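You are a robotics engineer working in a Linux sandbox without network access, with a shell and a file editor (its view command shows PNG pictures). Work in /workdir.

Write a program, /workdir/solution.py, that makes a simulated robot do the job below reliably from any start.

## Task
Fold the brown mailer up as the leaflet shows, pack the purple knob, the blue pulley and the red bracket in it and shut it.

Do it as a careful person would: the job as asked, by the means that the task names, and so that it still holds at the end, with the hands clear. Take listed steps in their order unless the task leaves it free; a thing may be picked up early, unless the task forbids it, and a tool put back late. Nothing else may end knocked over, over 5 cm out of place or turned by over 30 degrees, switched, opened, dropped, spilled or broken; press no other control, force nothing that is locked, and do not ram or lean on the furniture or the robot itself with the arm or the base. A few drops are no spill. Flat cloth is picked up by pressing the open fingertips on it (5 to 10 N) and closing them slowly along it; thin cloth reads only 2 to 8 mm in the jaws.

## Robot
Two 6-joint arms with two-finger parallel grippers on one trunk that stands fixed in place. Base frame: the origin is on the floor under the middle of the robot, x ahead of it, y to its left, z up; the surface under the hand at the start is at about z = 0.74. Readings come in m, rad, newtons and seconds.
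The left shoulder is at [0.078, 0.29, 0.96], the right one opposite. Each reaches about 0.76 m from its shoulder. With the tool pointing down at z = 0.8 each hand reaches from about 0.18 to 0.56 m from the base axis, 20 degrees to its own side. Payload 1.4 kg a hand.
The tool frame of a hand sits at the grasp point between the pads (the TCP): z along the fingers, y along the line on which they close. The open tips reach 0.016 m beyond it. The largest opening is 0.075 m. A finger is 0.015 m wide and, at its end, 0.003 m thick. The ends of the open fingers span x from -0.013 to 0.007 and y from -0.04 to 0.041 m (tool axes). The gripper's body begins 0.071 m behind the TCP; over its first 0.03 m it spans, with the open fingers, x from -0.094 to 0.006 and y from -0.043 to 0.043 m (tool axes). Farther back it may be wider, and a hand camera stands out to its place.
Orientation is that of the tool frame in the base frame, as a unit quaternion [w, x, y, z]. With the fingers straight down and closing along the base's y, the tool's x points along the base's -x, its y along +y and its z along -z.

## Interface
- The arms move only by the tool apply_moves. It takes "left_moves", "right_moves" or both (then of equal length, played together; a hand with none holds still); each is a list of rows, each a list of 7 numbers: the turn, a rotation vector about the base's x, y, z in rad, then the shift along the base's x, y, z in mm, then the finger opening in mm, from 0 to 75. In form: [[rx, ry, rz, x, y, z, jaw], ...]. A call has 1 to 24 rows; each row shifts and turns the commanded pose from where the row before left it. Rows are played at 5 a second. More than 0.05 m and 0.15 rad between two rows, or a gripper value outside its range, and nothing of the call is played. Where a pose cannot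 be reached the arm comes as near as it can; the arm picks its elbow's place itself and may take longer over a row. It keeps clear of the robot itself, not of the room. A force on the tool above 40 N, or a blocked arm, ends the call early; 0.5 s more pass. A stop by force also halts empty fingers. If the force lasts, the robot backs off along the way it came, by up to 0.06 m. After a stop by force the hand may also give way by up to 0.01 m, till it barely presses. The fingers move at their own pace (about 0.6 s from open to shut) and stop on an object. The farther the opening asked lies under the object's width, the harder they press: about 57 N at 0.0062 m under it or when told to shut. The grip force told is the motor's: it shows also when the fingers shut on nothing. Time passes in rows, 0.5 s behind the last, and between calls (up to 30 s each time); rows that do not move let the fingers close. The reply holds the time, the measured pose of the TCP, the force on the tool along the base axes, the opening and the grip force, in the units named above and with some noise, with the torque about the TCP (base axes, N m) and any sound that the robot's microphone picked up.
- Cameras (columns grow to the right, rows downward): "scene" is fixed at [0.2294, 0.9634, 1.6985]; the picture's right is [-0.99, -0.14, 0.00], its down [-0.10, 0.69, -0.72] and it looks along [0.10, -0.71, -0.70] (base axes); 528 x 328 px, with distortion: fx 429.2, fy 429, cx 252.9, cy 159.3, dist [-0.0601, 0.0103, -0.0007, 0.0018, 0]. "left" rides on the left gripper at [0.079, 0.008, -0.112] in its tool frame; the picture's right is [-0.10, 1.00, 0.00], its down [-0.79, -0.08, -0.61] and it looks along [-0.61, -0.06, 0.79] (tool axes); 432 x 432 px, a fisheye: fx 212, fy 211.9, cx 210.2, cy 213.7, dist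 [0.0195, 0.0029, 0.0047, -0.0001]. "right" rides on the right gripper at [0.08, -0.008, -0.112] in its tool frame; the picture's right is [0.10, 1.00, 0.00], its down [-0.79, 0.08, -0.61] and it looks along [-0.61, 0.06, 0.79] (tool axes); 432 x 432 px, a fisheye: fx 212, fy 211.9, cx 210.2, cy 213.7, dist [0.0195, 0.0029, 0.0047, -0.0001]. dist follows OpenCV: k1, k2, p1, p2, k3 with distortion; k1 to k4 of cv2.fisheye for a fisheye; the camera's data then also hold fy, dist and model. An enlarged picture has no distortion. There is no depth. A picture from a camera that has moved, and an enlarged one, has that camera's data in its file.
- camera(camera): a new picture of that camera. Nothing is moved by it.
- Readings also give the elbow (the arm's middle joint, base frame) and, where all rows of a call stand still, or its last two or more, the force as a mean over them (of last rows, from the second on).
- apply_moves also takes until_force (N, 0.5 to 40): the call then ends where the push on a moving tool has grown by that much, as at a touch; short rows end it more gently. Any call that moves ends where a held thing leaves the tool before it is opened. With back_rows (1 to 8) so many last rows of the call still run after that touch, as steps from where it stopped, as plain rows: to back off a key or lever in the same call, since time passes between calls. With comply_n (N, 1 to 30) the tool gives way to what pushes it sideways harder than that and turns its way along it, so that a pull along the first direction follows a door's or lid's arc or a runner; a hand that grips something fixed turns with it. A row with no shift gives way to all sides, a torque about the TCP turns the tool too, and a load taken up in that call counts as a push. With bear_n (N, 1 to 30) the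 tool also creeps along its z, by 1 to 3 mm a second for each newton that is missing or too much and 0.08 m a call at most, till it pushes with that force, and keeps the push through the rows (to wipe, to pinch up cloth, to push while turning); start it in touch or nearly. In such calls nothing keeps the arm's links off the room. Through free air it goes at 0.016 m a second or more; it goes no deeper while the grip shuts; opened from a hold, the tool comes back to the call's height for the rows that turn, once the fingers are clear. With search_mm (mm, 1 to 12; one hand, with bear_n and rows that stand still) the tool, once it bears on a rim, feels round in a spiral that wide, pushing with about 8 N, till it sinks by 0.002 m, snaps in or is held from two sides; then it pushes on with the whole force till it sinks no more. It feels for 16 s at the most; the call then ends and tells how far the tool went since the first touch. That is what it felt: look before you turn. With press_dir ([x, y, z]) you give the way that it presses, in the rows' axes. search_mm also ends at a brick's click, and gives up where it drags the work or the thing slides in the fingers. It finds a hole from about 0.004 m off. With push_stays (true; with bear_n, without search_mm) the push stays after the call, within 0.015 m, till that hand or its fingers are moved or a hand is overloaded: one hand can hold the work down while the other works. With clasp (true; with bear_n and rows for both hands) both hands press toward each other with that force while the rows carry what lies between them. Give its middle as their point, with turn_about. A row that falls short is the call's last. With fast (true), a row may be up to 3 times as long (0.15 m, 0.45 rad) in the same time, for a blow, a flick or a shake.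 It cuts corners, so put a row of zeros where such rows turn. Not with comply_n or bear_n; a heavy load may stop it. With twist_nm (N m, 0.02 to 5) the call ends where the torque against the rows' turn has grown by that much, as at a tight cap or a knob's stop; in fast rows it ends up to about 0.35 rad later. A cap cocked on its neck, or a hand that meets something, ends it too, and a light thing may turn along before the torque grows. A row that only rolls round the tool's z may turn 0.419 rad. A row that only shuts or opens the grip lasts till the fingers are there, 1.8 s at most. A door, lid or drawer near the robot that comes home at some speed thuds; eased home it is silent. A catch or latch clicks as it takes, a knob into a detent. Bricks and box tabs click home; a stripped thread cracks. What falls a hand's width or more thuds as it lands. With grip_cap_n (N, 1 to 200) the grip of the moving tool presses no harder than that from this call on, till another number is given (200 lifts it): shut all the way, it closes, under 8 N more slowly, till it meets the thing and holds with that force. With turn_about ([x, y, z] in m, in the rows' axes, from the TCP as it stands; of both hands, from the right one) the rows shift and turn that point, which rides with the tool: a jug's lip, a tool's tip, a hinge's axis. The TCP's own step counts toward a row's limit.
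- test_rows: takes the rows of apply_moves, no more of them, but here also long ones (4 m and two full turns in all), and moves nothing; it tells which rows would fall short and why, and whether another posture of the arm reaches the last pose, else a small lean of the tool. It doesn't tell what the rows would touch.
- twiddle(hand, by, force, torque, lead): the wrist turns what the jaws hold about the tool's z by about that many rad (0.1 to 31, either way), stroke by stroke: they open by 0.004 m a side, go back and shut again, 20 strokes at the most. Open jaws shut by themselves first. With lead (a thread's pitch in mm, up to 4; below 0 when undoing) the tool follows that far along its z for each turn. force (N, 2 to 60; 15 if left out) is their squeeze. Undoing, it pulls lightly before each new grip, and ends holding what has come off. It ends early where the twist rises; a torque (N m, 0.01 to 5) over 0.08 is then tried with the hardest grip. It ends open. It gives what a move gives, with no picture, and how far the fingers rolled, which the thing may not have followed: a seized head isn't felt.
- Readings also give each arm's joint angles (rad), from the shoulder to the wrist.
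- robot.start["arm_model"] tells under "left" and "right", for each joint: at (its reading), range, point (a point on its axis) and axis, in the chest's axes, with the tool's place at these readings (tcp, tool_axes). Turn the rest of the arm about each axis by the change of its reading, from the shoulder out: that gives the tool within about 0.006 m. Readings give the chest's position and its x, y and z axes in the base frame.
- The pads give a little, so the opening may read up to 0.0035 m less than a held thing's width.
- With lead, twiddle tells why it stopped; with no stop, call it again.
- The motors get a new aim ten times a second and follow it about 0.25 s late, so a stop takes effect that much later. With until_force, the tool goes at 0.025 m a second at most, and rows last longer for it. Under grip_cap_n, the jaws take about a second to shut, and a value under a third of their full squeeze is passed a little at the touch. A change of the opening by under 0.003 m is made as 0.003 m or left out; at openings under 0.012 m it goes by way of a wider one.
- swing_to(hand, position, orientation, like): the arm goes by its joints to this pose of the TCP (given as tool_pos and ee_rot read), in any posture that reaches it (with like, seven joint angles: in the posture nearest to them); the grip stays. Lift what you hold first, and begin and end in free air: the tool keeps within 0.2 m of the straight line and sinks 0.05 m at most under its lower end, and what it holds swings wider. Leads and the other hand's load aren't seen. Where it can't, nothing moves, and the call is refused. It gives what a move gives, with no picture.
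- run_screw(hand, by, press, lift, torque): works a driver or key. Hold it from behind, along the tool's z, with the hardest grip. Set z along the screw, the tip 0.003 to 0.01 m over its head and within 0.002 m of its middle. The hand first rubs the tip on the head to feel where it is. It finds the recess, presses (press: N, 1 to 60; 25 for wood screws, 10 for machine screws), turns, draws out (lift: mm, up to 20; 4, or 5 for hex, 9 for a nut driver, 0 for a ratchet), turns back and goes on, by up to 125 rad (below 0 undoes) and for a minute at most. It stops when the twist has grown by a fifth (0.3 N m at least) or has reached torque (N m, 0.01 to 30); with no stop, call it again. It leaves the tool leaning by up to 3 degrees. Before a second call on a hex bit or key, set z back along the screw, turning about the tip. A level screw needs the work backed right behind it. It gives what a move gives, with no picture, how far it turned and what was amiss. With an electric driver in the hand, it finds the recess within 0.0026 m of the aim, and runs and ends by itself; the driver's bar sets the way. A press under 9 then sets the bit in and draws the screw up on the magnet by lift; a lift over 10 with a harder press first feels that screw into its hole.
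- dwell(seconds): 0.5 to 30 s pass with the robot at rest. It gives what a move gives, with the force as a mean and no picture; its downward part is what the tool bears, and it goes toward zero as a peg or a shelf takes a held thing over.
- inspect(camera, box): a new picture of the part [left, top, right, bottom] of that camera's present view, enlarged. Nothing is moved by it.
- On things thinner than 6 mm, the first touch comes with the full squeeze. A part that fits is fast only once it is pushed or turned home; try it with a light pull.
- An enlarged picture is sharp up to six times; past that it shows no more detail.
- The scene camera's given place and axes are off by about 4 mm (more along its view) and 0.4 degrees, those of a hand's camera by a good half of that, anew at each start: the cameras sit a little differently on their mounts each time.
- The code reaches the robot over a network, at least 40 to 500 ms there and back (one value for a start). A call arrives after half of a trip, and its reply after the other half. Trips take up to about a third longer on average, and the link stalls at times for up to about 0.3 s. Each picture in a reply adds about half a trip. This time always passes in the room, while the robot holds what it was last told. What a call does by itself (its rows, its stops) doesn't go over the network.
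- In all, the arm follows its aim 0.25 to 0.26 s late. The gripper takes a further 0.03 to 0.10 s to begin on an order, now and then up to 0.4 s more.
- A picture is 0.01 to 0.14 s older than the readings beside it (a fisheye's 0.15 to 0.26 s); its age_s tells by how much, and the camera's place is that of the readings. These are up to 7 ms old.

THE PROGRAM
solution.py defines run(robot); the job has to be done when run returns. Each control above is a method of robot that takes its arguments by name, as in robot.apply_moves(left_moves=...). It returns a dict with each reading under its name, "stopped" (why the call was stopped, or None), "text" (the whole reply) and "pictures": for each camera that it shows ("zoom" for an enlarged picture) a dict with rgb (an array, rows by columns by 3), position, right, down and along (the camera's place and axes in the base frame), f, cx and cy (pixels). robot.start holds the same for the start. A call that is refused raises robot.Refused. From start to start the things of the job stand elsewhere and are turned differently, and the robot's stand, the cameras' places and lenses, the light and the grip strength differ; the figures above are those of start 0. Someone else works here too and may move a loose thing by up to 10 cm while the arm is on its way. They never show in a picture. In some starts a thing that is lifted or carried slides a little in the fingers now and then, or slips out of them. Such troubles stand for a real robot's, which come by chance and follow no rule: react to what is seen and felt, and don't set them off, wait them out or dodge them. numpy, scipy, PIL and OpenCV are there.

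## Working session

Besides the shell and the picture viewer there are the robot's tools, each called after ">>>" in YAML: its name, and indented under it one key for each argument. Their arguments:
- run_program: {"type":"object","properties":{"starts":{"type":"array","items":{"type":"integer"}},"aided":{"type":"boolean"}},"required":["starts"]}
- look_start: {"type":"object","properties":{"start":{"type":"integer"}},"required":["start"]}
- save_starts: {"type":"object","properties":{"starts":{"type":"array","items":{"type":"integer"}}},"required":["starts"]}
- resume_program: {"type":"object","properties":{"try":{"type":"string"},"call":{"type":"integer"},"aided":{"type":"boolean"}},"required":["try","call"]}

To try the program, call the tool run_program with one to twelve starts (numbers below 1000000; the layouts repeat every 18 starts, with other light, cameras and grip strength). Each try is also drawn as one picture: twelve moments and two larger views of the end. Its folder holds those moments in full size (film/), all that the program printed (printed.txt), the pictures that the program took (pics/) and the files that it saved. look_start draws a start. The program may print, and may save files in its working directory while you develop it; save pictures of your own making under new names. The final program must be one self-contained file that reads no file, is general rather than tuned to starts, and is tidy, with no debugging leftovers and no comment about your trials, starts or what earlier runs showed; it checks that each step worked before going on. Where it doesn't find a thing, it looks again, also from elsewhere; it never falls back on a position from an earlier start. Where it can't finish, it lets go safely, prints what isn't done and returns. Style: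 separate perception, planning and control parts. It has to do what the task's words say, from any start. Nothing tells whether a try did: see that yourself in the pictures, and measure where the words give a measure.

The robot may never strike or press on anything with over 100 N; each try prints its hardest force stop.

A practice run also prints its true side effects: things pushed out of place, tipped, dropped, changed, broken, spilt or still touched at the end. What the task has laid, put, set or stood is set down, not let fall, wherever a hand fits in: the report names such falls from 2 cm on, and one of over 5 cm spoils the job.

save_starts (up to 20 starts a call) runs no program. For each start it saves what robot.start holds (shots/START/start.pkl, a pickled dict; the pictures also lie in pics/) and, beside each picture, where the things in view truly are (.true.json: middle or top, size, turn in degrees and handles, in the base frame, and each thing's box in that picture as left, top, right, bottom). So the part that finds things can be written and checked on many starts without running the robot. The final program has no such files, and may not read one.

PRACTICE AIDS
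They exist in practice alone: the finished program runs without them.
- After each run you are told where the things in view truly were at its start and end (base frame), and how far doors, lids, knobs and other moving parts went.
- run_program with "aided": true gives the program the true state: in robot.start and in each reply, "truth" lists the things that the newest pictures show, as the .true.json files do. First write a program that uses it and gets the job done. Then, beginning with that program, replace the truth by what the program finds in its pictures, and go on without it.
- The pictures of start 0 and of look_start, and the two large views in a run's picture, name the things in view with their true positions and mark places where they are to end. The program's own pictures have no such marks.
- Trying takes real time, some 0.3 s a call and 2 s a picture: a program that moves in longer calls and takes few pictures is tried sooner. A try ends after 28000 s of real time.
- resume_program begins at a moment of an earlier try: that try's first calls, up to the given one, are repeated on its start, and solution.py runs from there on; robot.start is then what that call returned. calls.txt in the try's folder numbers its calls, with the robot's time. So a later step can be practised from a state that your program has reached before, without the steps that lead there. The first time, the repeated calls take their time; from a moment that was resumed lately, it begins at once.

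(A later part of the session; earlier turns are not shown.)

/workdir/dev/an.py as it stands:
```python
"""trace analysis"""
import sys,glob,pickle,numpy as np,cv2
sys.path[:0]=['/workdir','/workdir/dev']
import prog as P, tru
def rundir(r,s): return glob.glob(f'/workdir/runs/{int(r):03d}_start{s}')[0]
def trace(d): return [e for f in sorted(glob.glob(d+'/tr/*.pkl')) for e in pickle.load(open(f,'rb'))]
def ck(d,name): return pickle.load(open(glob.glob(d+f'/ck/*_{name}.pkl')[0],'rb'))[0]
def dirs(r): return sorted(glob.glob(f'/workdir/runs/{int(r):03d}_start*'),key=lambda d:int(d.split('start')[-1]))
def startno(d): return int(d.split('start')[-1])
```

```bash
cd /workdir; ls; ls runs | tail -15; wc -l src/*; cat dev/rolls.py; cat dev/pt.py
```

```text
__pycache__
dev
pics
prog.py
runs
shots
solution.py
src
start0
view
066_start5
066_start7
066_start8
067_start18
067_start21
067_start22
067_start23
067_start24
067_start25
067_start26
067_start29
067_start30
067_start33
067_start34
067_start35
   132 src/1_geometry.py
   268 src/2_models.py
   334 src/3_perception.py
   234 src/4_control.py
   357 src/5_planning.py
   178 src/6_bench.py
   657 src/7_steps.py
    94 src/9_job.py
  2254 total
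import sys,numpy as np
sys.path.insert(0,'/workdir/dev')
import an,tru,pt; P=an.P
run=sys.argv[1]
for s in sys.argv[2:]:
    n=0; out=[]
    for e,m,tb in pt.truths(an.rundir(run,s)):
        if e['kind']=='note' and ('click' in e['text'] or 'SETBACK' in e['text']):
            print('     #',e['call'],e['text'][-50:])
        if e['kind']!='move' or tb is None or e['tag'].split(':')[0] not in('roll','lock','seat_tabs'): continue
        h=e['moved'][0]; x='' if h=='left' else '_r'; H=e['hands'][h]; sg=1 if h=='left' else -1; bel=P.Box(*e['box'])
        tip=P.transform(P.inverse(bel.pose)@H['tool'],P.PAD_MIDDLE); d=tru.diff(P,tb,bel)
        tab=P.transform(P.panel_pose('inner'+x,tb.folds),[0,sg*222.3,1.4])
        print(s,h[0],e['call'],e['tag'],f"F{tb['front']:.0f} B{tb['back']:.0f} w{tb['wing'+x]:.0f} fe{tb['front_ear'+x]:.0f} be{tb['back_ear'+x]:.0f} o{tb['outer'+x]:.1f} t{tb['top'+x]:.1f} i{tb['inner'+x]:.1f} tab({sg*tab[1]:.1f},{tab[2]:.1f}) tip({tip[0]:.0f},{sg*tip[1]:.0f},{tip[2]:.0f}) dv{sg*d[1]:.0f} w{H['width']:.1f}")
"""print a trace: pt.py RUN START [from_call] [to_call] [creases,comma]"""
import sys,numpy as np
sys.path.insert(0,'/workdir/dev')
import an,tru; P=an.P
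SHORT={'front':'F','back':'B','lid':'L','tuck':'T','wing':'w','wing_r':'wR','outer':'o','outer_r':'oR','top':'t','top_r':'tR','inner':'i','inner_r':'iR','front_ear':'fe','front_ear_r':'feR','back_ear':'be','back_ear_r':'beR'}
def truths(d,tr=None):
    """yield (entry, merged truth, true box)"""
    merged={}
    for e in (tr or an.trace(d)):
        tb=None
        if e.get('truth'):
            fresh={t['name']:t for t in e['truth']}; merged={**merged,**fresh}
            if e['kind']!='raw' and 'brown mailer' in merged:
                try: tb=tru.true_box(P,merged,fresh)
                except Exception as x: tb=None
        yield e,merged,tb
def show(d,a=0,b=9999,only=None):
    last={}
    for e,m,tb in truths(d):
        if not a<=e['call']<=b: continue
        if e['kind']=='note': print('   #',e['call'],e['text'][:230]); continue
        if e['kind']=='raw': continue
        bel=P.Box(*e['box']); s=f"{e['call']} {e['t']:.0f}s {'LOOK ' if e['kind']=='look' else ''}{e['tag']}"
        if tb is not None:
            s+=f" T({tb.pose[0,3]:.0f},{tb.pose[1,3]:.0f},{P.heading(tb.pose):.0f}) d[{tru.fmt(tru.diff(P,tb,bel))}]"
            for k in SHORT:
                v=tb[k]
                if (only and SHORT[k] in only) or abs(v-last.get(k,0))>2.5 or (e['kind']=='look' and abs(v-bel[k])>5):
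                    s+=f" {SHORT[k]}{v:.0f}"+(f"/{bel[k]:.0f}" if abs(v-bel[k])>3 else ''); last[k]=v
        if e['kind']=='look' and e['fit']: s+=f" fit {e['fit'][0]} {e['fit'][1]:.2f}"
        if e['kind']=='move':
            for n,h in e['hands'].items():
                if n in e['moved'] or h['hold']:
                    er=P.transform(h['tool'],[0,0,16])-P.transform(h['aim'],[0,0,16]); rot=np.degrees(np.linalg.norm(P.turn_between(h['tool'],h['aim'])))
                    s+=f" |{n[0].upper()} e{tru.fmt(bel.pose[:3,:3].T@er)} r{rot:.0f} w{h['width']:.1f}"
        print(s)
if __name__=='__main__':
    A=sys.argv; show(an.rundir(A[1],A[2]),int(A[3]) if len(A)>3 else 0,int(A[4]) if len(A)>4 else 9999,A[5].split(',') if len(A)>5 else None)
```

```bash
cd /workdir; sed -n 1,420p src/7_steps.py
```

```text
# ======================================================================================
# The steps of the job
# ======================================================================================


class LongWalls:
    """One hand steers the lid by a wing; the other holds the floor, creases the back wall and takes the front wall."""

    LIFT = 120

    def __init__(self, bench, hand, place):
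        self.bench, self.hand, self.helper, self.place = bench, hand, bench.other(hand), place
        self.grip = WingGrip(hand)

    def steer(self, back, wing=0, lid=0, twist=30, frame=None, **options):
        return self.grip.aim(self.bench.box.pose if frame is None else frame, back, wing, twist, lid, **options)

    def take_wing(self):
        self.grip = WingGrip(self.hand)
        if self.bench.box["back"] < 25:
            self.pry_wing()
        else:
            self.pinch_raised_wing()
        self.bench.confirm_hold(self.hand, "wing", ONE_CARD)

    def pry_wing(self):
        """Pries the flat wing up by its edge, slips a finger under it and pinches it."""
        bench, hand, helper, grip = self.bench, self.hand, self.helper, self.grip
        before = bench.box.pose
        bench.move({hand: [bench.reach(hand).beside(grip.pry(before, 150, 100), (-45, 0, 0), 40)],
                    helper: [bench.reach(helper).beside(pressing_lid(helper, before)[0], (-15, 50, 80), 40)]}, wait=1)
        bench.look(bench.hands)
        frame = bench.box.pose
        if not near(frame, before, 25, 10):
            raise Setback("the mailer has been moved")

        def edge(*spot, **options):
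            return grip.pry(frame, *spot, **options)

        holding = pressing_lid(helper, frame)
        bench.move({hand: [edge(145, 15), edge(145, 0, step=8), edge(145, 0, down(5))], helper: holding}, back=0)
        if bench.box[hand.own("wing")] < 9:
            seat = [edge(138, 0, (0, -3, -5)), edge(135, 0, (0, -6, -5)), edge(135, 0, (0, -9, -4)), edge(135, 0, (0, -9.5, -3))]
            arc = [edge(WING_V - 1 + 49 * cosd(angle), 49 * sind(angle), (0, -9.5, 0), 4) for angle in (4, 10, 20, 31, 42)]
            aims = seat + arc + [edge(128, 33), edge(146, 30)]
            bench.move({hand: aims, helper: [holding[-1].but(push=holding[-1].push - 0.4 * aim.push * (1, 1, 0)) for aim in aims]},
                       **hand.own_folds(wing=17))
        pinch = grip.pinch(frame)
        bench.move({hand: [edge(148, 25), grip.fork(frame, 152, 25, step=30), grip.fork(frame, 144, 2), grip.fork(frame, 143, 2, down(2)),
                           grip.fork(frame, 130, 2, (0, -3, -1), 5), grip.fork(frame, 119, 7, (0, -2, 0), 5),
                           pinch.but(jaw=8, step=5), pinch]}, wait=3, **hand.own_folds(wing=35))

    def pinch_raised_wing(self):
        bench, hand, box = self.bench, self.hand, self.bench.box
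        astride = self.grip.raising(Room(bench.mat), [box.pose], box["back"], box[hand.own("wing")], box["lid"])[0].but(jaw=44)
        off = astride.backed_off(55)
        bench.move({hand: [bench.reach(hand).beside(off, (-30, 20, 50)), off, astride, astride.but(jaw=10), astride.but(jaw=0)]}, wait=3)

    def bring_to_place(self):
        """Raises the lid clear of what stands behind it and slides the mailer to where both hands reach it well."""
        bench, hand, helper, room = self.bench, self.hand, self.helper, Room(self.bench.mat)
        self.take_wing()
        start, on_floor = bench.box.pose, pressing_floor(helper, bench.box.pose)
        bench.move({helper: [helper.aim.eased(), bench.reach(helper).beside(helper.aim, (0, 0, 25))] + on_floor})
        top = highest_back(helper, start)
        rising = [self.grip.raising(room, [start], back)[0] for back in np.linspace(20, top, 6)
                  if back > min(bench.box["back"], top - 1)]
        carrying = self.grip.raising(room, [blend(start, self.place, share) for share in (0, 0.5, 1)], 55, 20)[0]
        bench.move({hand: rising}, back=top - 6, lid=6, **hand.own_folds(wing=10))
        bench.driver.dwell(8)
        bench.move({hand: self.grip.raising(room, [start], (top + 55) / 2) + [carrying]}, wait=2, back=50, lid=5, **hand.own_folds(wing=20))
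        bench.move({helper: [on_floor[1], bench.reach(helper).beside(on_floor[1], (10, 50, 110))]})
        for _ in range(3):
            grip = inverse(bench.box.pose) @ hand.aim.pose
            way = [shift(z=3) @ blend(bench.box.pose, self.place, share) for share in (0.1, 0.5, 0.9)] + [self.place]
            bench.move({hand: [Aim(pose @ grip, step=12) for pose in way],
                        helper: [Reach(helper, self.place).pose(LOOKOUT, step=40)]}, wait=2, pose=self.place)
            bench.look([helper], SLIGHTLY_RAISED)
            bench.expect(laid_flat(bench.box.pose))
            if near(bench.box.pose, self.place, 15, 5):
                self.grip.refit(bench.box.pose, 55, 20)
                return
        raise Setback("the mailer does not follow the hand")

    def crease_back(self):
        """Card springs back by almost half, so the wall is folded right over and pressed."""
        bench, hand, helper = self.bench, self.hand, self.helper
        reach = bench.reach(helper)
        turn = attitude(-30, -22, 25)
        on_floor = pressing(helper, bench.box.pose, -30, 0, turn, 17)
        bench.move({helper: [reach.tip((-50, 40, 100), turn)] + on_floor})
        bench.move({hand: [self.steer(75, 12, twist=25), self.steer(94, 4, push=down(3))]}, back=94, **hand.own_folds(wing=4))
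        bench.move({hand: [self.steer(96, 4, push=down(6))],
                    helper: [on_floor[1], reach.tip((-42, 0, 22), turn), reach.tip((-70, 40, 60), turn),
                             reach.tip((-100, 190, 120), attitude(-40, -15, 30))]})
        turn = attitude(-55, 0, 22)
        bench.move({hand: [self.steer(back, 0, lid, push=down(6)) for back, lid in ((110, -2), (124, -4), (138, -6))],
                    helper: [reach.tip((-40, 240, 120), turn), reach.tip((45, 220, 90), turn)]},
                   back=133, **hand.own_folds(wing=0))

        def on_wall(back, force, gap=0):
            spot = transform(panel_pose("back", {"back": back}), [BACK_U + 49, 30, -gap]) + [4 * sind(back), 0, 0]
            return reach.tip(spot, turn, push=force * np.array([-sind(back + 6), 0, cosd(back + 6)]), step=30 if gap else 8)

        bench.move({helper: [reach.tip((42, 130, 70), turn), on_wall(135, 0, 16), on_wall(136, 3)]})
        for back, force in ((141, 7), (145, 11), (149, 15), (153, 19)):
            bench.move({helper: [on_wall(back, force)], hand: [self.steer(back, -2, -6, push=(0.35 * force, 0, -4))]},
                       wait=6, back=back - 6)
        bench.driver.dwell(8)
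        bench.move({hand: [self.steer(142, 0, -6, push=down(5))],
                    helper: [on_wall(146, 0), on_wall(140, 0, 25), reach.tip((36, 130, 70), turn), reach.tip((30, 230, 100), turn)]},
                   back=136, lid=-3, back_ear=-24, back_ear_r=-24)
        bench.move({hand: [self.steer(125, 0, -4, push=down(4)), self.steer(105, 0, -3, push=down(2)), self.steer(90, 2, -1)],
                    helper: [reach.tip((-60, 250, 160), turn)]}, back=90)
        bench.look_out([helper])
        self.grip.refit(bench.box.pose, 90, 2)

    def fold_front(self):
        """The flat front wall can only be taken in the air; both hands fold it up as they set the mailer down."""
        bench, hand, helper = self.bench, self.hand, self.helper
        if not hand.hold:
            self.take_wing()
        start = bench.box.pose
        air = shift(-10, 15 * hand.side, self.LIFT) @ self.place @ make_pose(rot_z(18 * hand.side))
        bench.move({hand: [self.steer(78, 5, frame=shift(z=20) @ start), self.steer(69, 7, frame=shift(z=50) @ start),
                           self.steer(60, 8, frame=air, step=20)],
                    helper: [Reach(helper, air).pose(viewing((-170, 270, 150), (0, 0, 40)), 46, step=40)]},
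                   wait=2, pose=shift(z=-12) @ air @ tilt(10), back=70)
        bench.look([helper], IN_THE_AIR)
        level = self.fork_front()
        grip = FrontGrip(helper)
        offset, steering, folding = inverse(air) @ level, [], []
        for share in np.linspace(0, 1, 15)[1:]:
            frame = blend(air, shift(z=self.LIFT) @ self.place, ramp(share, 0.3, 0.9))
            frame = shift(z=-self.LIFT * ramp(share, 0.3, 1)) @ frame
            steering.append(self.steer(60 + 24 * share, 8 - 5 * share, frame=frame, step=40))
            frame = frame @ blend(offset, np.eye(4), min(1, 1.5 * share)) @ tilt(26 * (1 - share))
            folding.append(grip.aim(frame, np.interp(share, [0, 0.3, 0.8], [14, 50, 90]), step=40))
        bench.move({hand: steering, helper: folding}, pose=self.place, back=84, front=90)
        bench.move({hand: [self.steer(84, -10)], helper: [folding[-1].but(push=down(8))]}, wait=5, **hand.own_folds(wing=0))
        bench.release(hand)

    def fork_front(self):
        """Takes the front wall between the open jaws; returns the mailer's frame without its tilt."""
        bench, helper = self.bench, self.helper
        turn = square_attitude(-90, -50, 22)

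        def frames():
            level = bench.box.pose @ tilt(-np.degrees(np.arcsin(-bench.box.pose[2, 0])))
            return level, transform(inverse(level) @ bench.box.panel("front"), [-120, FrontGrip.SPOT * helper.side, CARD / 2])

        def fork(ahead, up, step=30):
            level, edge = frames()
            tip = [edge[0] + ahead, FrontGrip.SPOT, edge[2] + up]
            return Reach(helper, level).pose(make_pose(turn, tip - turn @ PAD_MIDDLE), 46, step=step)

        bench.move({helper: [fork(-45, 60), fork(-25, 25)]})
        bench.look([helper], IN_THE_AIR)
        level, seated = frames()[0], fork(28, 0, 10)
        pinch = FrontGrip(helper).aim(level @ tilt(26), 14)
        bench.move({helper: [fork(-16, 2), seated]})
        bench.move({helper: [seated.towards(pinch, 0.7).but(jaw=40), pinch.but(jaw=12), pinch]},
                   wait=3, pose=level @ tilt(26), back=84, front=14)
        bench.confirm_hold(helper, "front wall", ONE_CARD)
        return level


class SideWall:
    """One hand folds in the ears of its side, rolls the side flap over them and locks its tabs in the floor.

    A subclass says how the other hand holds the mailer meanwhile.
    """

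    # An ear's angle, and the tool's attitude at that angle.
    EAR_ATTITUDES = {"front_ear": ((-15, 0, -2, 16), (55, 0, -17, 18), (152, 0, -22, 21)),
                     "back_ear": ((-65, 68, 12, 42), (-15, 68, -3, 42), (152, 68, -33, 41))}

    def __init__(self, bench, hand):
        self.bench, self.hand, self.helper = bench, hand, bench.other(hand)
        self.clicks_before_rolling = None

    def fold(self):
        """Goes on from the state that the pictures show."""
        self.hold_mailer()
        if self.clicks_before_rolling is None:
            self.fold_ears()
            self.lift_flap()
        if self.angle("outer") < 80:
            self.square_walls()
            self.roll()
        else:
            self.bench.move({self.hand: [self.astride(100, 130, 44), self.astride(88, 72, 44)]})
        self.lock()

    def angle(self, crease):
        return self.bench.box[self.hand.own(crease)]

    def walls(self):
        return {crease: self.bench.box[crease] for crease in ("front", "back", "lid")}

    def fold_ear(self, ear, approach, retreat, farthest, seconds):
        """Folds an ear far over and holds it there, so that it springs back to a right angle."""
        bench, hand, reach = self.bench, self.hand, self.bench.reach(self.hand)
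        keys = np.array(self.EAR_ATTITUDES[ear], float)
        spot = (np.sign(PANELS[ear].outline[0, 0]) * (BACK_U + 30), WALL_V + 42)

        def push(angle, force=1.5):
            folds = {**self.walls(), ear: angle}
            tool = behind(ear, folds, spot, attitude(*(np.interp(angle, keys[:, 0], keys[:, k]) for k in (1, 2, 3))))
            return reach.pose(tool, push=force * panel_pose(ear, folds)[:3, 2])

        start = min(self.angle(ear), 0)
        first, last = push(start - 20, 0), push(100, 0)
        bench.move({hand: [reach.beside(first, offset) for offset in approach] + [first]})
        bench.move({hand: [push(angle) for angle in np.linspace(start, farthest, 10)]}, **hand.own_folds(**{ear: farthest}))
        bench.driver.dwell(seconds)
        bench.move({hand: [push(125, 0), last, reach.beside(last, retreat)]}, **hand.own_folds(**{ear: 90}))

    def fold_ears(self):
        bench = self.bench
        for _ in range(3):
            if self.angle("front_ear") < 70:
                self.fold_ear("front_ear", [(0, 30, 90), (0, 10, 55)], (0, 20, 45), 152, 2)
            if self.angle("back_ear") < 70:
                self.fold_ear("back_ear", [(-60, 45, 25), (0, 40, 5)], (-5, 50, 25), 160, 7)
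                if "back" not in bench.settled:
                    bench.expect(back=bench.box["back"] - 12)
            bench.look_out([self.hand])
            if min(self.angle("front_ear"), self.angle("back_ear")) >= 70:
                return
        raise Setback(f"the {self.hand.name} ears do not stay in")

    def low(self, v, z, step=30):
        return self.bench.reach(self.hand).tip((-32, v, z), attitude(0, -10, np.interp(v, [205, 240], [46, 34])), step=step)

    def curl(self, outer, top=0, inner=0, lean=None, jaw=0, gap=None, force=0, step=12):
        lean = np.interp(outer, [30, 60, 90], [50, 45, 30]) if lean is None else lean
        tool, jaw = curl_pose(outer, top, inner, lean, jaw, gap)
        normal = panel_pose("inner", {"outer": outer, "top": top, "inner": inner})[:3, 2]
        return self.bench.reach(self.hand).pose(tool, jaw, force * normal, step)

    def astride(self, v, z, jaw, push=NO_PUSH, step=30):
        return self.bench.reach(self.hand).tip((-22, v, z), attitude(0, -24), jaw, push=push, step=step)

    def lift_flap(self):
        """The helper lifts the flap's edge off the table and lowers it onto a finger, which bends it up for good."""
        bench, hand, helper = self.bench, self.hand, self.helper
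        if self.angle("outer") > 10:
            return
        before, (lifting, lifted, resting) = bench.box, self.lifting()
        under, curls = self.low(205, 5, 10), [self.curl(outer) for outer in (16, 21, 26, 30)]
        bench.move({hand: [self.low(215, 100), self.low(245, 45), self.low(238, 5)], helper: lifting}, pose=lifted.pose, **lifted.folds)
        bench.move({hand: [under]})
        bench.move({hand: curls, helper: lifting[-2::-1] + [resting]}, pose=before.pose, **{**before.folds, hand.own("outer"): 28})
        bench.move({hand: [self.curl(36, force=1), self.curl(46, force=1)]}, wait=3, **hand.own_folds(outer=46))
        bench.move({hand: [self.curl(30), self.curl(12), self.low(245, 10), self.low(250, 70)]}, **hand.own_folds(outer=18))
        bench.look_out([hand])
        if self.angle("outer") < 8:
            raise Setback(f"the {hand.name} flap stays flat")

    def raise_straight_flap(self):
        bench, hand = self.bench, self.hand
        bench.move({hand: [self.low(230, 130), self.low(245, 30), self.low(235, 5), self.low(205, 5, 10), self.curl(25)]})
        bench.move({hand: [self.curl(outer, force=1) for outer in (40, 52, 64, 77, 90)]}, **hand.own_folds(outer=90))
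        self.clicks_before_rolling = bench.driver.clicks
        bench.move({hand: [self.curl(90, 20, lean=28, force=2.5), self.curl(90, 45, lean=25, jaw=25, force=3),
                           self.curl(90, 68, lean=23, jaw=50, gap=20, force=3), self.curl(90, 90, lean=20, jaw=60, gap=10, force=3)]},
                   **hand.own_folds(top=90))

    def raise_curled_flap(self):
        """A flap that has been rolled before stays curled; the outer finger pushes it upright from the side."""
        reach = self.bench.reach(self.hand)
        upright = reach.tip((-22, 100, 34), attitude(0, -24, 35), 74, 1, (0, -3, 0), 8)
        self.bench.move({self.hand: [reach.beside(upright, (-10, 130, 60)), reach.beside(upright, (0, 110, 0)),
                                     reach.beside(upright, (0, 40, 0), 14), upright]}, wait=2, **self.hand.own_folds(outer=90))

    def roll(self):
        """Turns the inner wall down, and waits for the crease of the wall's top to lose some of its spring."""
        bench, hand, curled = self.bench, self.hand, self.clicks_before_rolling is not None
        if curled:
            self.raise_curled_flap()
        else:
            self.raise_straight_flap()
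        inward = bench.reach(hand).vector((0, -3 if curled else 0, 0))
        aims = [self.curl(90, 90, inner, lean, jaw, gap, force, 5) for inner, lean, jaw, gap, force
                in ((15, 15, 60, 3, 3), (32, 9, 50, 0, 3), (47, 3, 40, 0, 2), (62, 0, 30, 0, 1))]
        bench.move({hand: [aim.but(push=aim.push + inward) for aim in aims]}, **hand.own_folds(top=90, inner=60))
        bench.driver.dwell(9)

    def seat_tabs(self):
        """A hard pinch brings the tabs over their slots; as it eases they slide down into them."""
        bench, hand = self.bench, self.hand
        bench.move({hand: [self.astride(82.7, 22, 34), self.astride(82.7, 3, 34, step=6), self.astride(82.7, 3, 34, down(6))]}, wait=1)
        bench.move({hand: [self.astride(82.7, 5, 34), self.astride(87.7, 6, 20), self.astride(WALL_V, 7, 0)]}, wait=3,
                   **hand.own_folds(top=75, inner=105, front_ear=90, back_ear=90))
        pinched = hand.width
        for grip in (3.5, 2):
            bench.move({hand: [self.astride(WALL_V, 3, 0, down(6))]}, wait=4, grip=grip)
        bench.move({hand: [self.astride(WALL_V, 5, 30)]}, wait=1, grip=bench.driver.grip)
        bench.move({hand: [self.astride(WALL_V, 73, 30)]})
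        if not DOUBLE_WALL[0] < pinched < DOUBLE_WALL[1]:
            raise Setback(f"the {hand.name} inner wall did not go down: the jaws closed to {pinched:.1f} mm")

    def press_top(self, u):
        reach, turn = self.bench.reach(self.hand), attitude(-65, -18, 8)
        above = reach.tip((u - 5, 93, 82), turn)
        self.bench.move({self.hand: [above, reach.tip((u, 93, 62), turn, step=6), reach.tip((u, 93, 61), turn, push=down(19))]}, wait=5)
        self.bench.move({self.hand: [reach.tip((u, 93, 62), turn), above]})

    def lock(self):
        """Seats the tabs and presses on the wall's top, till both have clicked into their slots."""
        bench, hand = self.bench, self.hand
        for u in (-5, -5, -30, 12, -5):
            self.seat_tabs()
            self.press_top(u)
            if bench.driver.clicks >= self.clicks_before_rolling + 2:
                bench.settle(**hand.own_folds(outer=90, top=81, inner=98, front_ear=90, back_ear=90))
                return
            bench.move({hand: [self.astride(88, 72, 44)]})
        raise Setback(f"the tabs of the {hand.name} wall did not click")


class FirstSideWall(SideWall):
    """The helper holds the front wall upright; the back wall has to stand by itself."""

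    def __init__(self, bench, hand):
        super().__init__(bench, hand)
        self.grip = FrontGrip(self.helper)

    def hold_mailer(self):
        bench, helper = self.bench, self.helper
        bench.look_out([self.hand])
        if not helper.hold:
            take_front_wall(bench, helper, FrontGrip.SPOT)
        bench.expect(front=self.grip.refit(bench.box.pose))
        front = 88 if self.angle("outer") < 10 else 92
        bench.move({helper: [self.grip.aim(bench.box.pose, front), self.grip.aim(bench.box.pose, front, down(12))]}, front=front)

    def lifting(self):
        """The helper's aims that lift the flap's edge, the mailer at their end and the aim that holds it down again."""
        pose = self.bench.box.pose
        self.grip.refit(pose)
        return ([self.grip.aim(shift(z=z) @ pose, 88, step=20) for z in (0, 18, 35, 50)], Box(pose @ tilt(24), {"front": 64}),
                self.grip.aim(pose, 92, down(12)))

    def lean_of_back(self):
        """Pictures tell the lid's place better than the shares that its two creases have in it."""
        return self.bench.box["back"] + 0.6 * self.bench.box["lid"]

    def nudge_back(self, angle):
        bench, hand, reach = self.bench, self.hand, self.bench.reach(self.hand)

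        def push(back, lid=0, force=0):
            return reach.pose(behind("lid", {"back": back, "lid": lid}, (195, 76), attitude(0, 0, 50)), push=(-force, 0, 0))

        first, last = push(self.lean_of_back() - 9), push(77)
        bench.move({hand: [reach.tip((10, 210, 120), attitude(0, 0, 50)), reach.beside(first, (0, 90, 0)), first]})
        bench.move({hand: [push(angle - 6, 0, 1), push(angle, 3, 1.5)]}, wait=4, back=angle, lid=0)
        bench.move({hand: [push(angle - 3), last, reach.beside(last, (0, 95, 0))]})

    def square_walls(self):
        """The flap clears the wing only while the back wall leans back a little, and the ear only while it leans no more."""
        angle = 85
        for _ in range(4):
            self.nudge_back(angle)
            self.bench.look_out([self.hand])
            if self.lean_of_back() > 84.5:
                return
            angle += min(86.5 - self.lean_of_back(), 4)
        raise Setback("the back wall does not stay up")


class SecondSideWall(SideWall):
    """The helper holds the finished wall of the other side."""

    def __init__(self, bench, hand, place):
        super().__init__(bench, hand)
        self.place = place

    def hold_mailer(self):
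        slide_by_wall(self.bench, self.helper, self.place)

    def lifting(self):
        pose, holding = self.bench.box.pose, self.helper.aim
        hinge = transform(pose, (0, 98.3 * self.helper.side, CARD / 2))
        rolls = [turn_about(hinge, self.hand.side * pose[:3, 0], angle) for angle in (0, 3, 6, 9)]
        return [holding.eased().but(pose=roll @ holding.pose) for roll in rolls], Box(rolls[-1] @ pose), holding

    def square_walls(self):
        """The finished side holds them square."""


def take_front_wall(bench, hand, v):
    grip, pose, front = FrontGrip(hand, v), bench.box.pose, bench.box["front"]
    astride = grip.aim(pose, front, jaw=40)
    off = astride.backed_off(60, 30)
    bench.move({hand: [bench.reach(hand).beside(off, (0, 130, 40)), off, astride]})
    bench.move({hand: [astride.but(jaw=12), astride.but(jaw=0), astride.but(jaw=0), grip.aim(pose, front, down(10))]}, wait=2)
    bench.confirm_hold(hand, "front wall", ONE_CARD)


def take_side_wall(bench, hand):
    reach, turn = bench.reach(hand), attitude(0, -28)
    astride = reach.tip((-5, WALL_V, 24), turn, 40, step=14)
    bench.move({hand: [reach.tip((-40, 110, 130), turn, 40), reach.tip((-25, WALL_V, 85), turn, 40), astride,
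                       astride.but(jaw=15), reach.tip((-5, WALL_V, 24), turn)]}, wait=3)
    bench.confirm_hold(hand, "side wall", DOUBLE_WALL)


def slide_by_wall(bench, hand, place):
    """Slides the box by its finished wall on this hand's side, and keeps it pressed down there."""
    helper = bench.other(hand)
    if not hand.hold:
        bench.look_out([hand])
        take_side_wall(bench, hand)
    if helper.hold:
        bench.release(helper, 36, 60)
    start, grip = bench.box.pose, inverse(bench.box.pose) @ hand.aim.pose
    lookout = Reach(helper, start).pose(LOOKOUT, helper.aim.jaw, step=40)
    bench.move({helper: [lookout]})
```

```bash
cd /workdir; sed -n 420,660p src/7_steps.py; cat src/9_job.py
```

```text
    bench.move({helper: [lookout]})
    way = [shift(z=3) @ start, shift(z=3) @ place, place]
    bench.move({hand: [Aim(pose @ grip, step=16) for pose in way] + [Aim(place @ grip, push=down(10))],
                helper: [Reach(helper, place).pose(LOOKOUT, helper.aim.jaw, step=16)]}, pose=place)
    bench.look([helper])


class Porter:
    """Moves the parts: out of the way before the folding, and into the box after it."""

    GRIP_HEIGHT = 2

    def __init__(self, bench, layout):
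        self.bench, self.layout = bench, layout

    def others(self, part):
        return [pose for name, pose in self.bench.parts.items() if name != part.name]

    def sight(self, part, hand, within):
        """Looks for a part round the place where it should be."""
        pose, overlap = find_part([self.bench.driver.picture(hand)], part, self.bench.parts[part.name][:3, 3], within)
        return pose if overlap > 0.5 else None

    def pick(self, part, box=None):
        """Takes the part from the table and returns the grasp."""
        bench = self.bench
        for _ in range(4):
            believed = bench.parts[part.name]
            hand, room = self.layout.hand_for(believed), Room(bench.mat, self.others(part), box)
            grasp = room.best_grasp(hand, believed[:3, 3], grip_yaws(part, believed))[0]
            halfway, hover = grasp.way_from(hand.aim, believed[:3, 3], Room.HOVER, Room.OPENING, 40)
            bench.move({hand: [halfway, hover, grasp.aim(believed[:3, 3], 70, Room.OPENING)]}, wait=2)
            seen = self.sight(part, hand, 160)
            if seen is None:
                bench.move({hand: [hover]})
                bench.parts[part.name] = Survey(bench).search_part(part)
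                continue
            bench.parts[part.name] = seen
            yaw = min(grip_yaws(part, seen), key=lambda option: abs(option - grasp.yaw))
            if np.linalg.norm((seen - believed)[:3, 3]) < 15 and abs(yaw - grasp.yaw) < 20:
                return self.grip(part, replace(grasp, yaw=yaw))
            bench.move({hand: [hover]})
        raise Setback(f"the {part.name} does not stay in one place")

    def grip(self, part, grasp):
        bench, hand, place = self.bench, grasp.hand, self.bench.parts[part.name][:3, 3]
        astride = grasp.aim(place, self.GRIP_HEIGHT, Room.OPENING, step=8)
        bench.move({hand: [grasp.aim(place, 35, Room.OPENING), astride, astride, astride.but(jaw=0)]}, wait=3)
        bench.confirm_hold(hand, part.name, part.widths)
        return grasp

    def set_down(self, grasp, place, floor=0):
        """Lowers the held part until it stands, opens the jaws a little and leaves."""
        bench, hand = self.bench, grasp.hand
        height = floor + self.GRIP_HEIGHT
        bench.move({hand: [grasp.aim(place, height + 22, step=14), grasp.aim(place, height, step=6),
                           grasp.aim(place, height, push=down(4))]}, wait=1)
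        opened = grasp.aim(place, height, hand.width + 9)
        hand.hold = None
        bench.move({hand: [opened.but(jaw=0), opened, opened, grasp.aim(place, 40, opened.jaw, step=12),
                           grasp.aim(place, Room.HOVER, opened.jaw)]}, wait=2)

    def clear_the_way(self):
        bench = self.bench
        for part in PARTS * 2:
            if self.layout.in_the_way(part, bench.parts[part.name]):
                self.put_aside(part)

    def put_aside(self, part):
        bench = self.bench
        grasp = self.pick(part)
        origin = bench.parts[part.name]
        spot, setting = self.layout.waiting_place(grasp, origin[:3, 3], self.others(part))
        height = Room(bench.mat).carrying_height(origin[:3, 3], spot)
        lifted = grasp.aim(origin[:3, 3], height, step=14)
        bench.move({grasp.hand: [lifted] + setting.way_from(lifted, spot, height, step=20)})
        self.set_down(setting, spot)
        bench.parts[part.name] = on_table(*spot, heading(origin) + setting.yaw - grasp.yaw)
        seen = self.sight(part, grasp.hand, 160)
        bench.parts[part.name] = Survey(bench).search_part(part) if seen is None else seen

    def is_inside(self, part):
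        u, v, _ = transform(inverse(self.bench.box.pose), self.bench.parts[part.name][:3, 3])
        return abs(u) < BACK_U and abs(v) < WING_V

    def pack(self, part):
        bench = self.bench
        bench.move({hand: [beside_box(hand, bench.box.pose, Room.OPENING)] for hand in bench.hands})
        grasp = self.pick(part, bench.box.pose)
        hand, helper, origin = grasp.hand, bench.other(grasp.hand), bench.parts[part.name][:3, 3]
        bench.move({hand: [grasp.aim(origin, Room.HOVER, step=14), beside_box(hand, bench.box.pose)]})
        bench.look_out([helper])
        placing = Grasp(hand, heading(bench.box.pose), Room.PACKING_LEAN)
        slot, before_slot = (transform(bench.box.pose, (*part.slot, 0) + np.array(offset)) for offset in ((0, 0, 0), (-8, 0, 0)))
        bench.move({helper: [beside_box(helper, bench.box.pose, Room.OPENING)]})
        bench.move({hand: [placing.aim(before_slot, 80, step=20)]})
        self.set_down(placing, slot, CARD)
        bench.parts[part.name] = on_table(*slot[:2])
        seen = self.sight(part, hand, 80)
        bench.move({hand: [beside_box(hand, bench.box.pose, hand.aim.jaw)]})
        bench.parts[part.name] = Survey(bench).search_part(part) if seen is None else seen
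        if not self.is_inside(part):
            raise Setback(f"the {part.name} did not land in the box")


class Lid:
    """Bends the tuck flap and the wings in and shuts the lid with the tuck flap held back."""

    def __init__(self, bench, hand):
        self.bench, self.hand, self.helper = bench, hand, bench.other(hand)
        self.bent = set()

    def stance(self):
        return {crease: self.bench.box[crease] for crease in ("back", "lid")}

    def hold_lid(self):
        bench, hand, reach = self.bench, self.hand, self.bench.reach(self.hand)
        turn = square_attitude(86, 0, 48)
        tool = make_pose(turn, transform(panel_pose("lid", self.stance()), [LID_U + 85, 66, CARD / 2]) - turn @ PAD_MIDDLE)
        astride = reach.pose(tool, 50, step=20)
        off = astride.backed_off(75)
        bench.move({hand: [reach.beside(off, (-70, 40, 0)), reach.beside(off, (0, 25, 0)), astride]})
        bench.move({hand: [astride.but(jaw=12), astride.but(jaw=0), astride.but(jaw=0), reach.pose(tool, push=down(7))]}, wait=2)
        bench.confirm_hold(hand, "lid", ONE_CARD)

    def bend(self, hand, aims, **options):
        """Moves one hand while the other, which holds the box, pushes against it."""
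        holder = self.bench.other(hand)
        self.bench.move({hand: aims, holder: [holder.aim.but(push=holder.aim.push + 0.8 * (hand.aim.push - aim.push)) for aim in aims]},
                        **options)

    def bend_tuck(self, hand):
        bench, reach = self.bench, self.bench.reach(hand)

        def push(angle, force=0, jaw=50, gap=0):
            folds = {**self.stance(), "tuck": angle}
            turn = square_attitude(np.interp(angle, [0, 90], [80, 74]), np.interp(angle, [0, 20, 50], [10, 8, 0]),
                                   np.interp(angle, [0, 40, 90, 130], [40, 34, 20, 18]))
            tool = behind("tuck", folds, (TUCK_U + 44, 18), turn, jaw, 1, gap)
            return reach.pose(tool, jaw, force * panel_pose("tuck", folds)[:3, 2], 12)

        first, last = push(0, gap=14), push(70)
        bench.move({hand: [reach.beside(first, (-90, 110, 30)), reach.beside(first, (0, 110, 30)), first.but(step=25)]})
        self.bend(hand, [push(0), push(8, 4.5), push(18, 6), push(30, 6), push(44, 6), push(58, 6), push(72, 6), push(86, 5.5),
                         push(100, 5), push(114, 4.5, 44), push(126, 4, 38)], wait=2, tuck=126)
        bench.driver.dwell(6)
        self.bend(hand, [push(110, 2, 44), push(90, 1), last, reach.beside(last, (0, 90, 20))], tuck=76)

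    def bend_wing(self, hand):
        bench, reach = self.bench, self.bench.reach(hand)

        def push(angle, force=0, jaw=60, gap=0):
            folds = {**self.stance(), "wing": angle}
            turn = square_attitude(84, np.interp(angle, [90, 150], [-2, -9]), np.interp(angle, [90, 150], [54, 56]))
            lever = np.interp(angle, [0, 18, 44, 72, 120, 138], [38, 36, 32, 30, 30, 34])
            tool = behind("wing", folds, (LID_U + 56, WING_V + lever), turn, jaw, 1, gap)
            return reach.pose(tool, jaw, force * panel_pose("wing", folds)[:3, 2], 12)

        first, last = push(0, gap=14), push(90)
        bench.move({hand: [reach.beside(first, (-10, 50, 40)), reach.beside(first, (0, 40, 20)), first.but(step=25)]})
        self.bend(hand, [push(0), push(8, 2.8), push(18, 4), push(30, 4.2), push(44, 4.4), push(58, 4.4), push(72, 4.4), push(86, 4.2),
                         push(103, 3.8), push(120, 3.4, 50), push(138, 2, 36), push(150, 1, 26), push(160, 0, 18)],
                  wait=2, **hand.own_folds(wing=160))
        bench.driver.dwell(6)
        self.bend(hand, [push(140, 1, 34), push(115, 1, 50), last, reach.beside(last, (0, 40, 15))], **hand.own_folds(wing=94))

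    def bend_in(self, hand, flap, bend, view, enough):
        """Bends a flap until a look shows that it stays in."""
        bench = self.bench
        for _ in range(3):
            bend(hand)
            bench.look_out([hand])
            if view is not LOOKOUT:
                bench.expect(**{flap: bench.box[flap]})
                bench.look_out([hand], view)
                bench.move({hand: [bench.reach(hand).pose(LOOKOUT, hand.aim.jaw, step=40)]})
            if bench.box[flap] > enough:
                self.bent.add(flap)
                return
        raise Setback(f"a flap of the lid does not stay bent on the {hand.name} side")

    def bend_flaps(self):
        """The lid can be held only beside a wing that is still flat; after that the front wall is held."""
        bench, hand, helper = self.bench, self.hand, self.helper
        bench.look_out(bench.hands)
        if "tuck" not in self.bent:
            self.hold_lid()
            bench.look([helper])
            self.bend_in(helper, "tuck", self.bend_tuck, LOOKOUT, 55)
        for bender in (helper, hand):
            holder = bench.other(bender)
            if bender.own("wing") not in self.bent:
                if not holder.hold:
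                    take_front_wall(bench, holder, 30)
                self.bend_in(bender, bender.own("wing"), self.bend_wing, PAST_WING, 84)
                bench.release(holder, 50, 75 if holder.hold.thing == "lid" else 50)
                bench.look_out(bench.hands)

    def shut(self):
        bench, hand = self.bench, self.helper
        reach, back, lid, tuck = bench.reach(hand), bench.box["back"], bench.box["lid"], bench.box["tuck"]

        def cage(lid_angle, tuck_angle, lean, depth, force=0, jaw=None):
            tool, jaw = cage_pose(back, lid_angle, tuck_angle, lean, depth, jaw)
            return reach.pose(tool, jaw, down(force), 10)

        def on_lid(lid_angle, force=0, jaw=62, lean=0, gap=0):
            tool = behind("lid", {"back": back, "lid": lid_angle}, (LID_U + 84, -10), square_attitude(-90, lean, 26), jaw, 1, gap)
            return reach.pose(tool, jaw, down(force), 8)

        def force(lid_angle):
            """A crease that has been bent before yields lightly as far as it was bent."""
            return np.interp(lid_angle, [14, 60], [7, 3]) * (1 if lid < 8 else ramp(lid_angle, lid, 2.2 * lid))

        first = cage(lid, tuck, 0, 24, jaw=32)
        bench.move({self.hand: [bench.reach(self.hand).pose(viewing((-110, 380, 220), (20, 0, 80)), step=40)],
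                    hand: [reach.beside(first, (-110, 60, 20)), reach.beside(first, (-60, 10, 35)), reach.beside(first, (0, 0, 25))]})
        bench.move({hand: [first, cage(lid + 2, 105, 0, 25, force(lid + 2), 30), cage(lid + 5, 132, 0, 30, force(lid + 5))]}, tuck=140)
        closing = [cage(angle, 132, lean, 30, force(angle)) for angle, lean
                   in ((14, 0), (24, -2), (36, -8), (48, -16), (60, -24), (70, -30), (76, -33)) if angle > min(lid + 5, 70)]
        bench.move({hand: closing}, wait=2, lid=72)
        if hand.tip_error()[2] > 12:
            bench.move({hand: [aim.eased() for aim in closing[::-1]] + [first, reach.beside(first, (0, 0, 25))]}, lid=20, tuck=85)
            self.bent -= {"wing", "wing_r"}
            raise Setback("a wing has met the top of its wall")
        bench.move({hand: [on_lid(76, 3, 50, -18), on_lid(77, 4)]}, tuck=100)
        bench.move({hand: [on_lid(83, 5), on_lid(90, 6), on_lid(91, 14)]}, lid=91, tuck=92)
        bench.driver.dwell(10)
        bench.move({hand: [on_lid(91), on_lid(91, gap=50)]})
        bench.look_out(bench.hands)
        if bench.box["lid"] < 82:
            raise Setback("the lid does not stay shut")

    def close(self):
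        self.bend_flaps()
        self.shut()


# ======================================================================================
# The job
# ======================================================================================


class Job:
    """Does the steps in their order and tries a step again after a setback."""

    ATTEMPTS = 4

    def __init__(self, robot):
        self.bench = Bench(robot)
        self.layout = self.long_walls = self.side_walls = self.lid = None
        self.done = 0

    def steps(self):
        return [("finding the mailer and the parts", self.survey), ("making room", self.make_room),
                ("folding the back wall", self.back_wall), ("folding the front wall", self.front_wall),
                ("folding the first side", self.first_side), ("folding the second side", self.second_side),
                ("packing the parts", self.pack), ("shutting the lid", self.shut)]

    def survey(self):
        survey = Survey(self.bench)
        survey.calibrate()
        survey.find_parts()

    def make_room(self):
        bench = self.bench
        self.layout = Layout(bench.hands, bench.mat, bench.box.pose)
        self.long_walls = LongWalls(bench, self.layout.leader, self.layout.first)
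        self.side_walls = FirstSideWall(bench, self.layout.leader), SecondSideWall(bench, self.layout.follower, self.layout.second)
        self.lid = Lid(bench, self.layout.leader)
        bench.move({hand: [Reach(hand, self.layout.packing).tip((-30, 230, 150), attitude(0, -20), step=40)] for hand in bench.hands})
        Porter(bench, self.layout).clear_the_way()

    def back_wall(self):
        if self.bench.box["back"] < 25 and not near(self.bench.box.pose, self.layout.start, 25, 10):
            self.make_room()
        self.long_walls.bring_to_place()
        self.long_walls.crease_back()

    def front_wall(self):
        self.long_walls.fold_front()

    def first_side(self):
        self.side_walls[0].fold()

    def second_side(self):
        self.side_walls[1].fold()
        self.bench.settle(front=90, back=90)

    def pack(self):
        bench, porter = self.bench, Porter(self.bench, self.layout)
        if self.layout.leader.hold:
            slide_by_wall(bench, self.layout.leader, self.layout.packing)
            bench.release(self.layout.leader)
        bench.look_out(bench.hands)
        for part in PARTS:
            if not porter.is_inside(part):
                porter.pack(part)

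    def shut(self):
        self.lid.close()

    def recover(self):
        """Sets down what is held, takes both hands out of the way and looks at the mailer anew."""
        try:
            self.bench.withdraw()
            if self.done:
                self.bench.expect_rest()
                self.bench.look_out(self.bench.hands)
        except (Setback, self.bench.driver.robot.Refused) as trouble:
            print(f"While recovering: {trouble}")

    def attempt(self, name, step):
        for _ in range(self.ATTEMPTS):
            try:
                step()
                return True
            except (Setback, self.bench.driver.robot.Refused) as trouble:
                print(f"While {name}: {trouble}")
                self.recover()
        return False

    def run(self):
        steps = self.steps()
        while self.done < len(steps) and self.attempt(*steps[self.done]):
            self.done += 1
        if self.done < len(steps):
            print("Not done:", "; ".join(name for name, _ in steps[self.done:]))


def run(robot):
    Job(robot).run()
```

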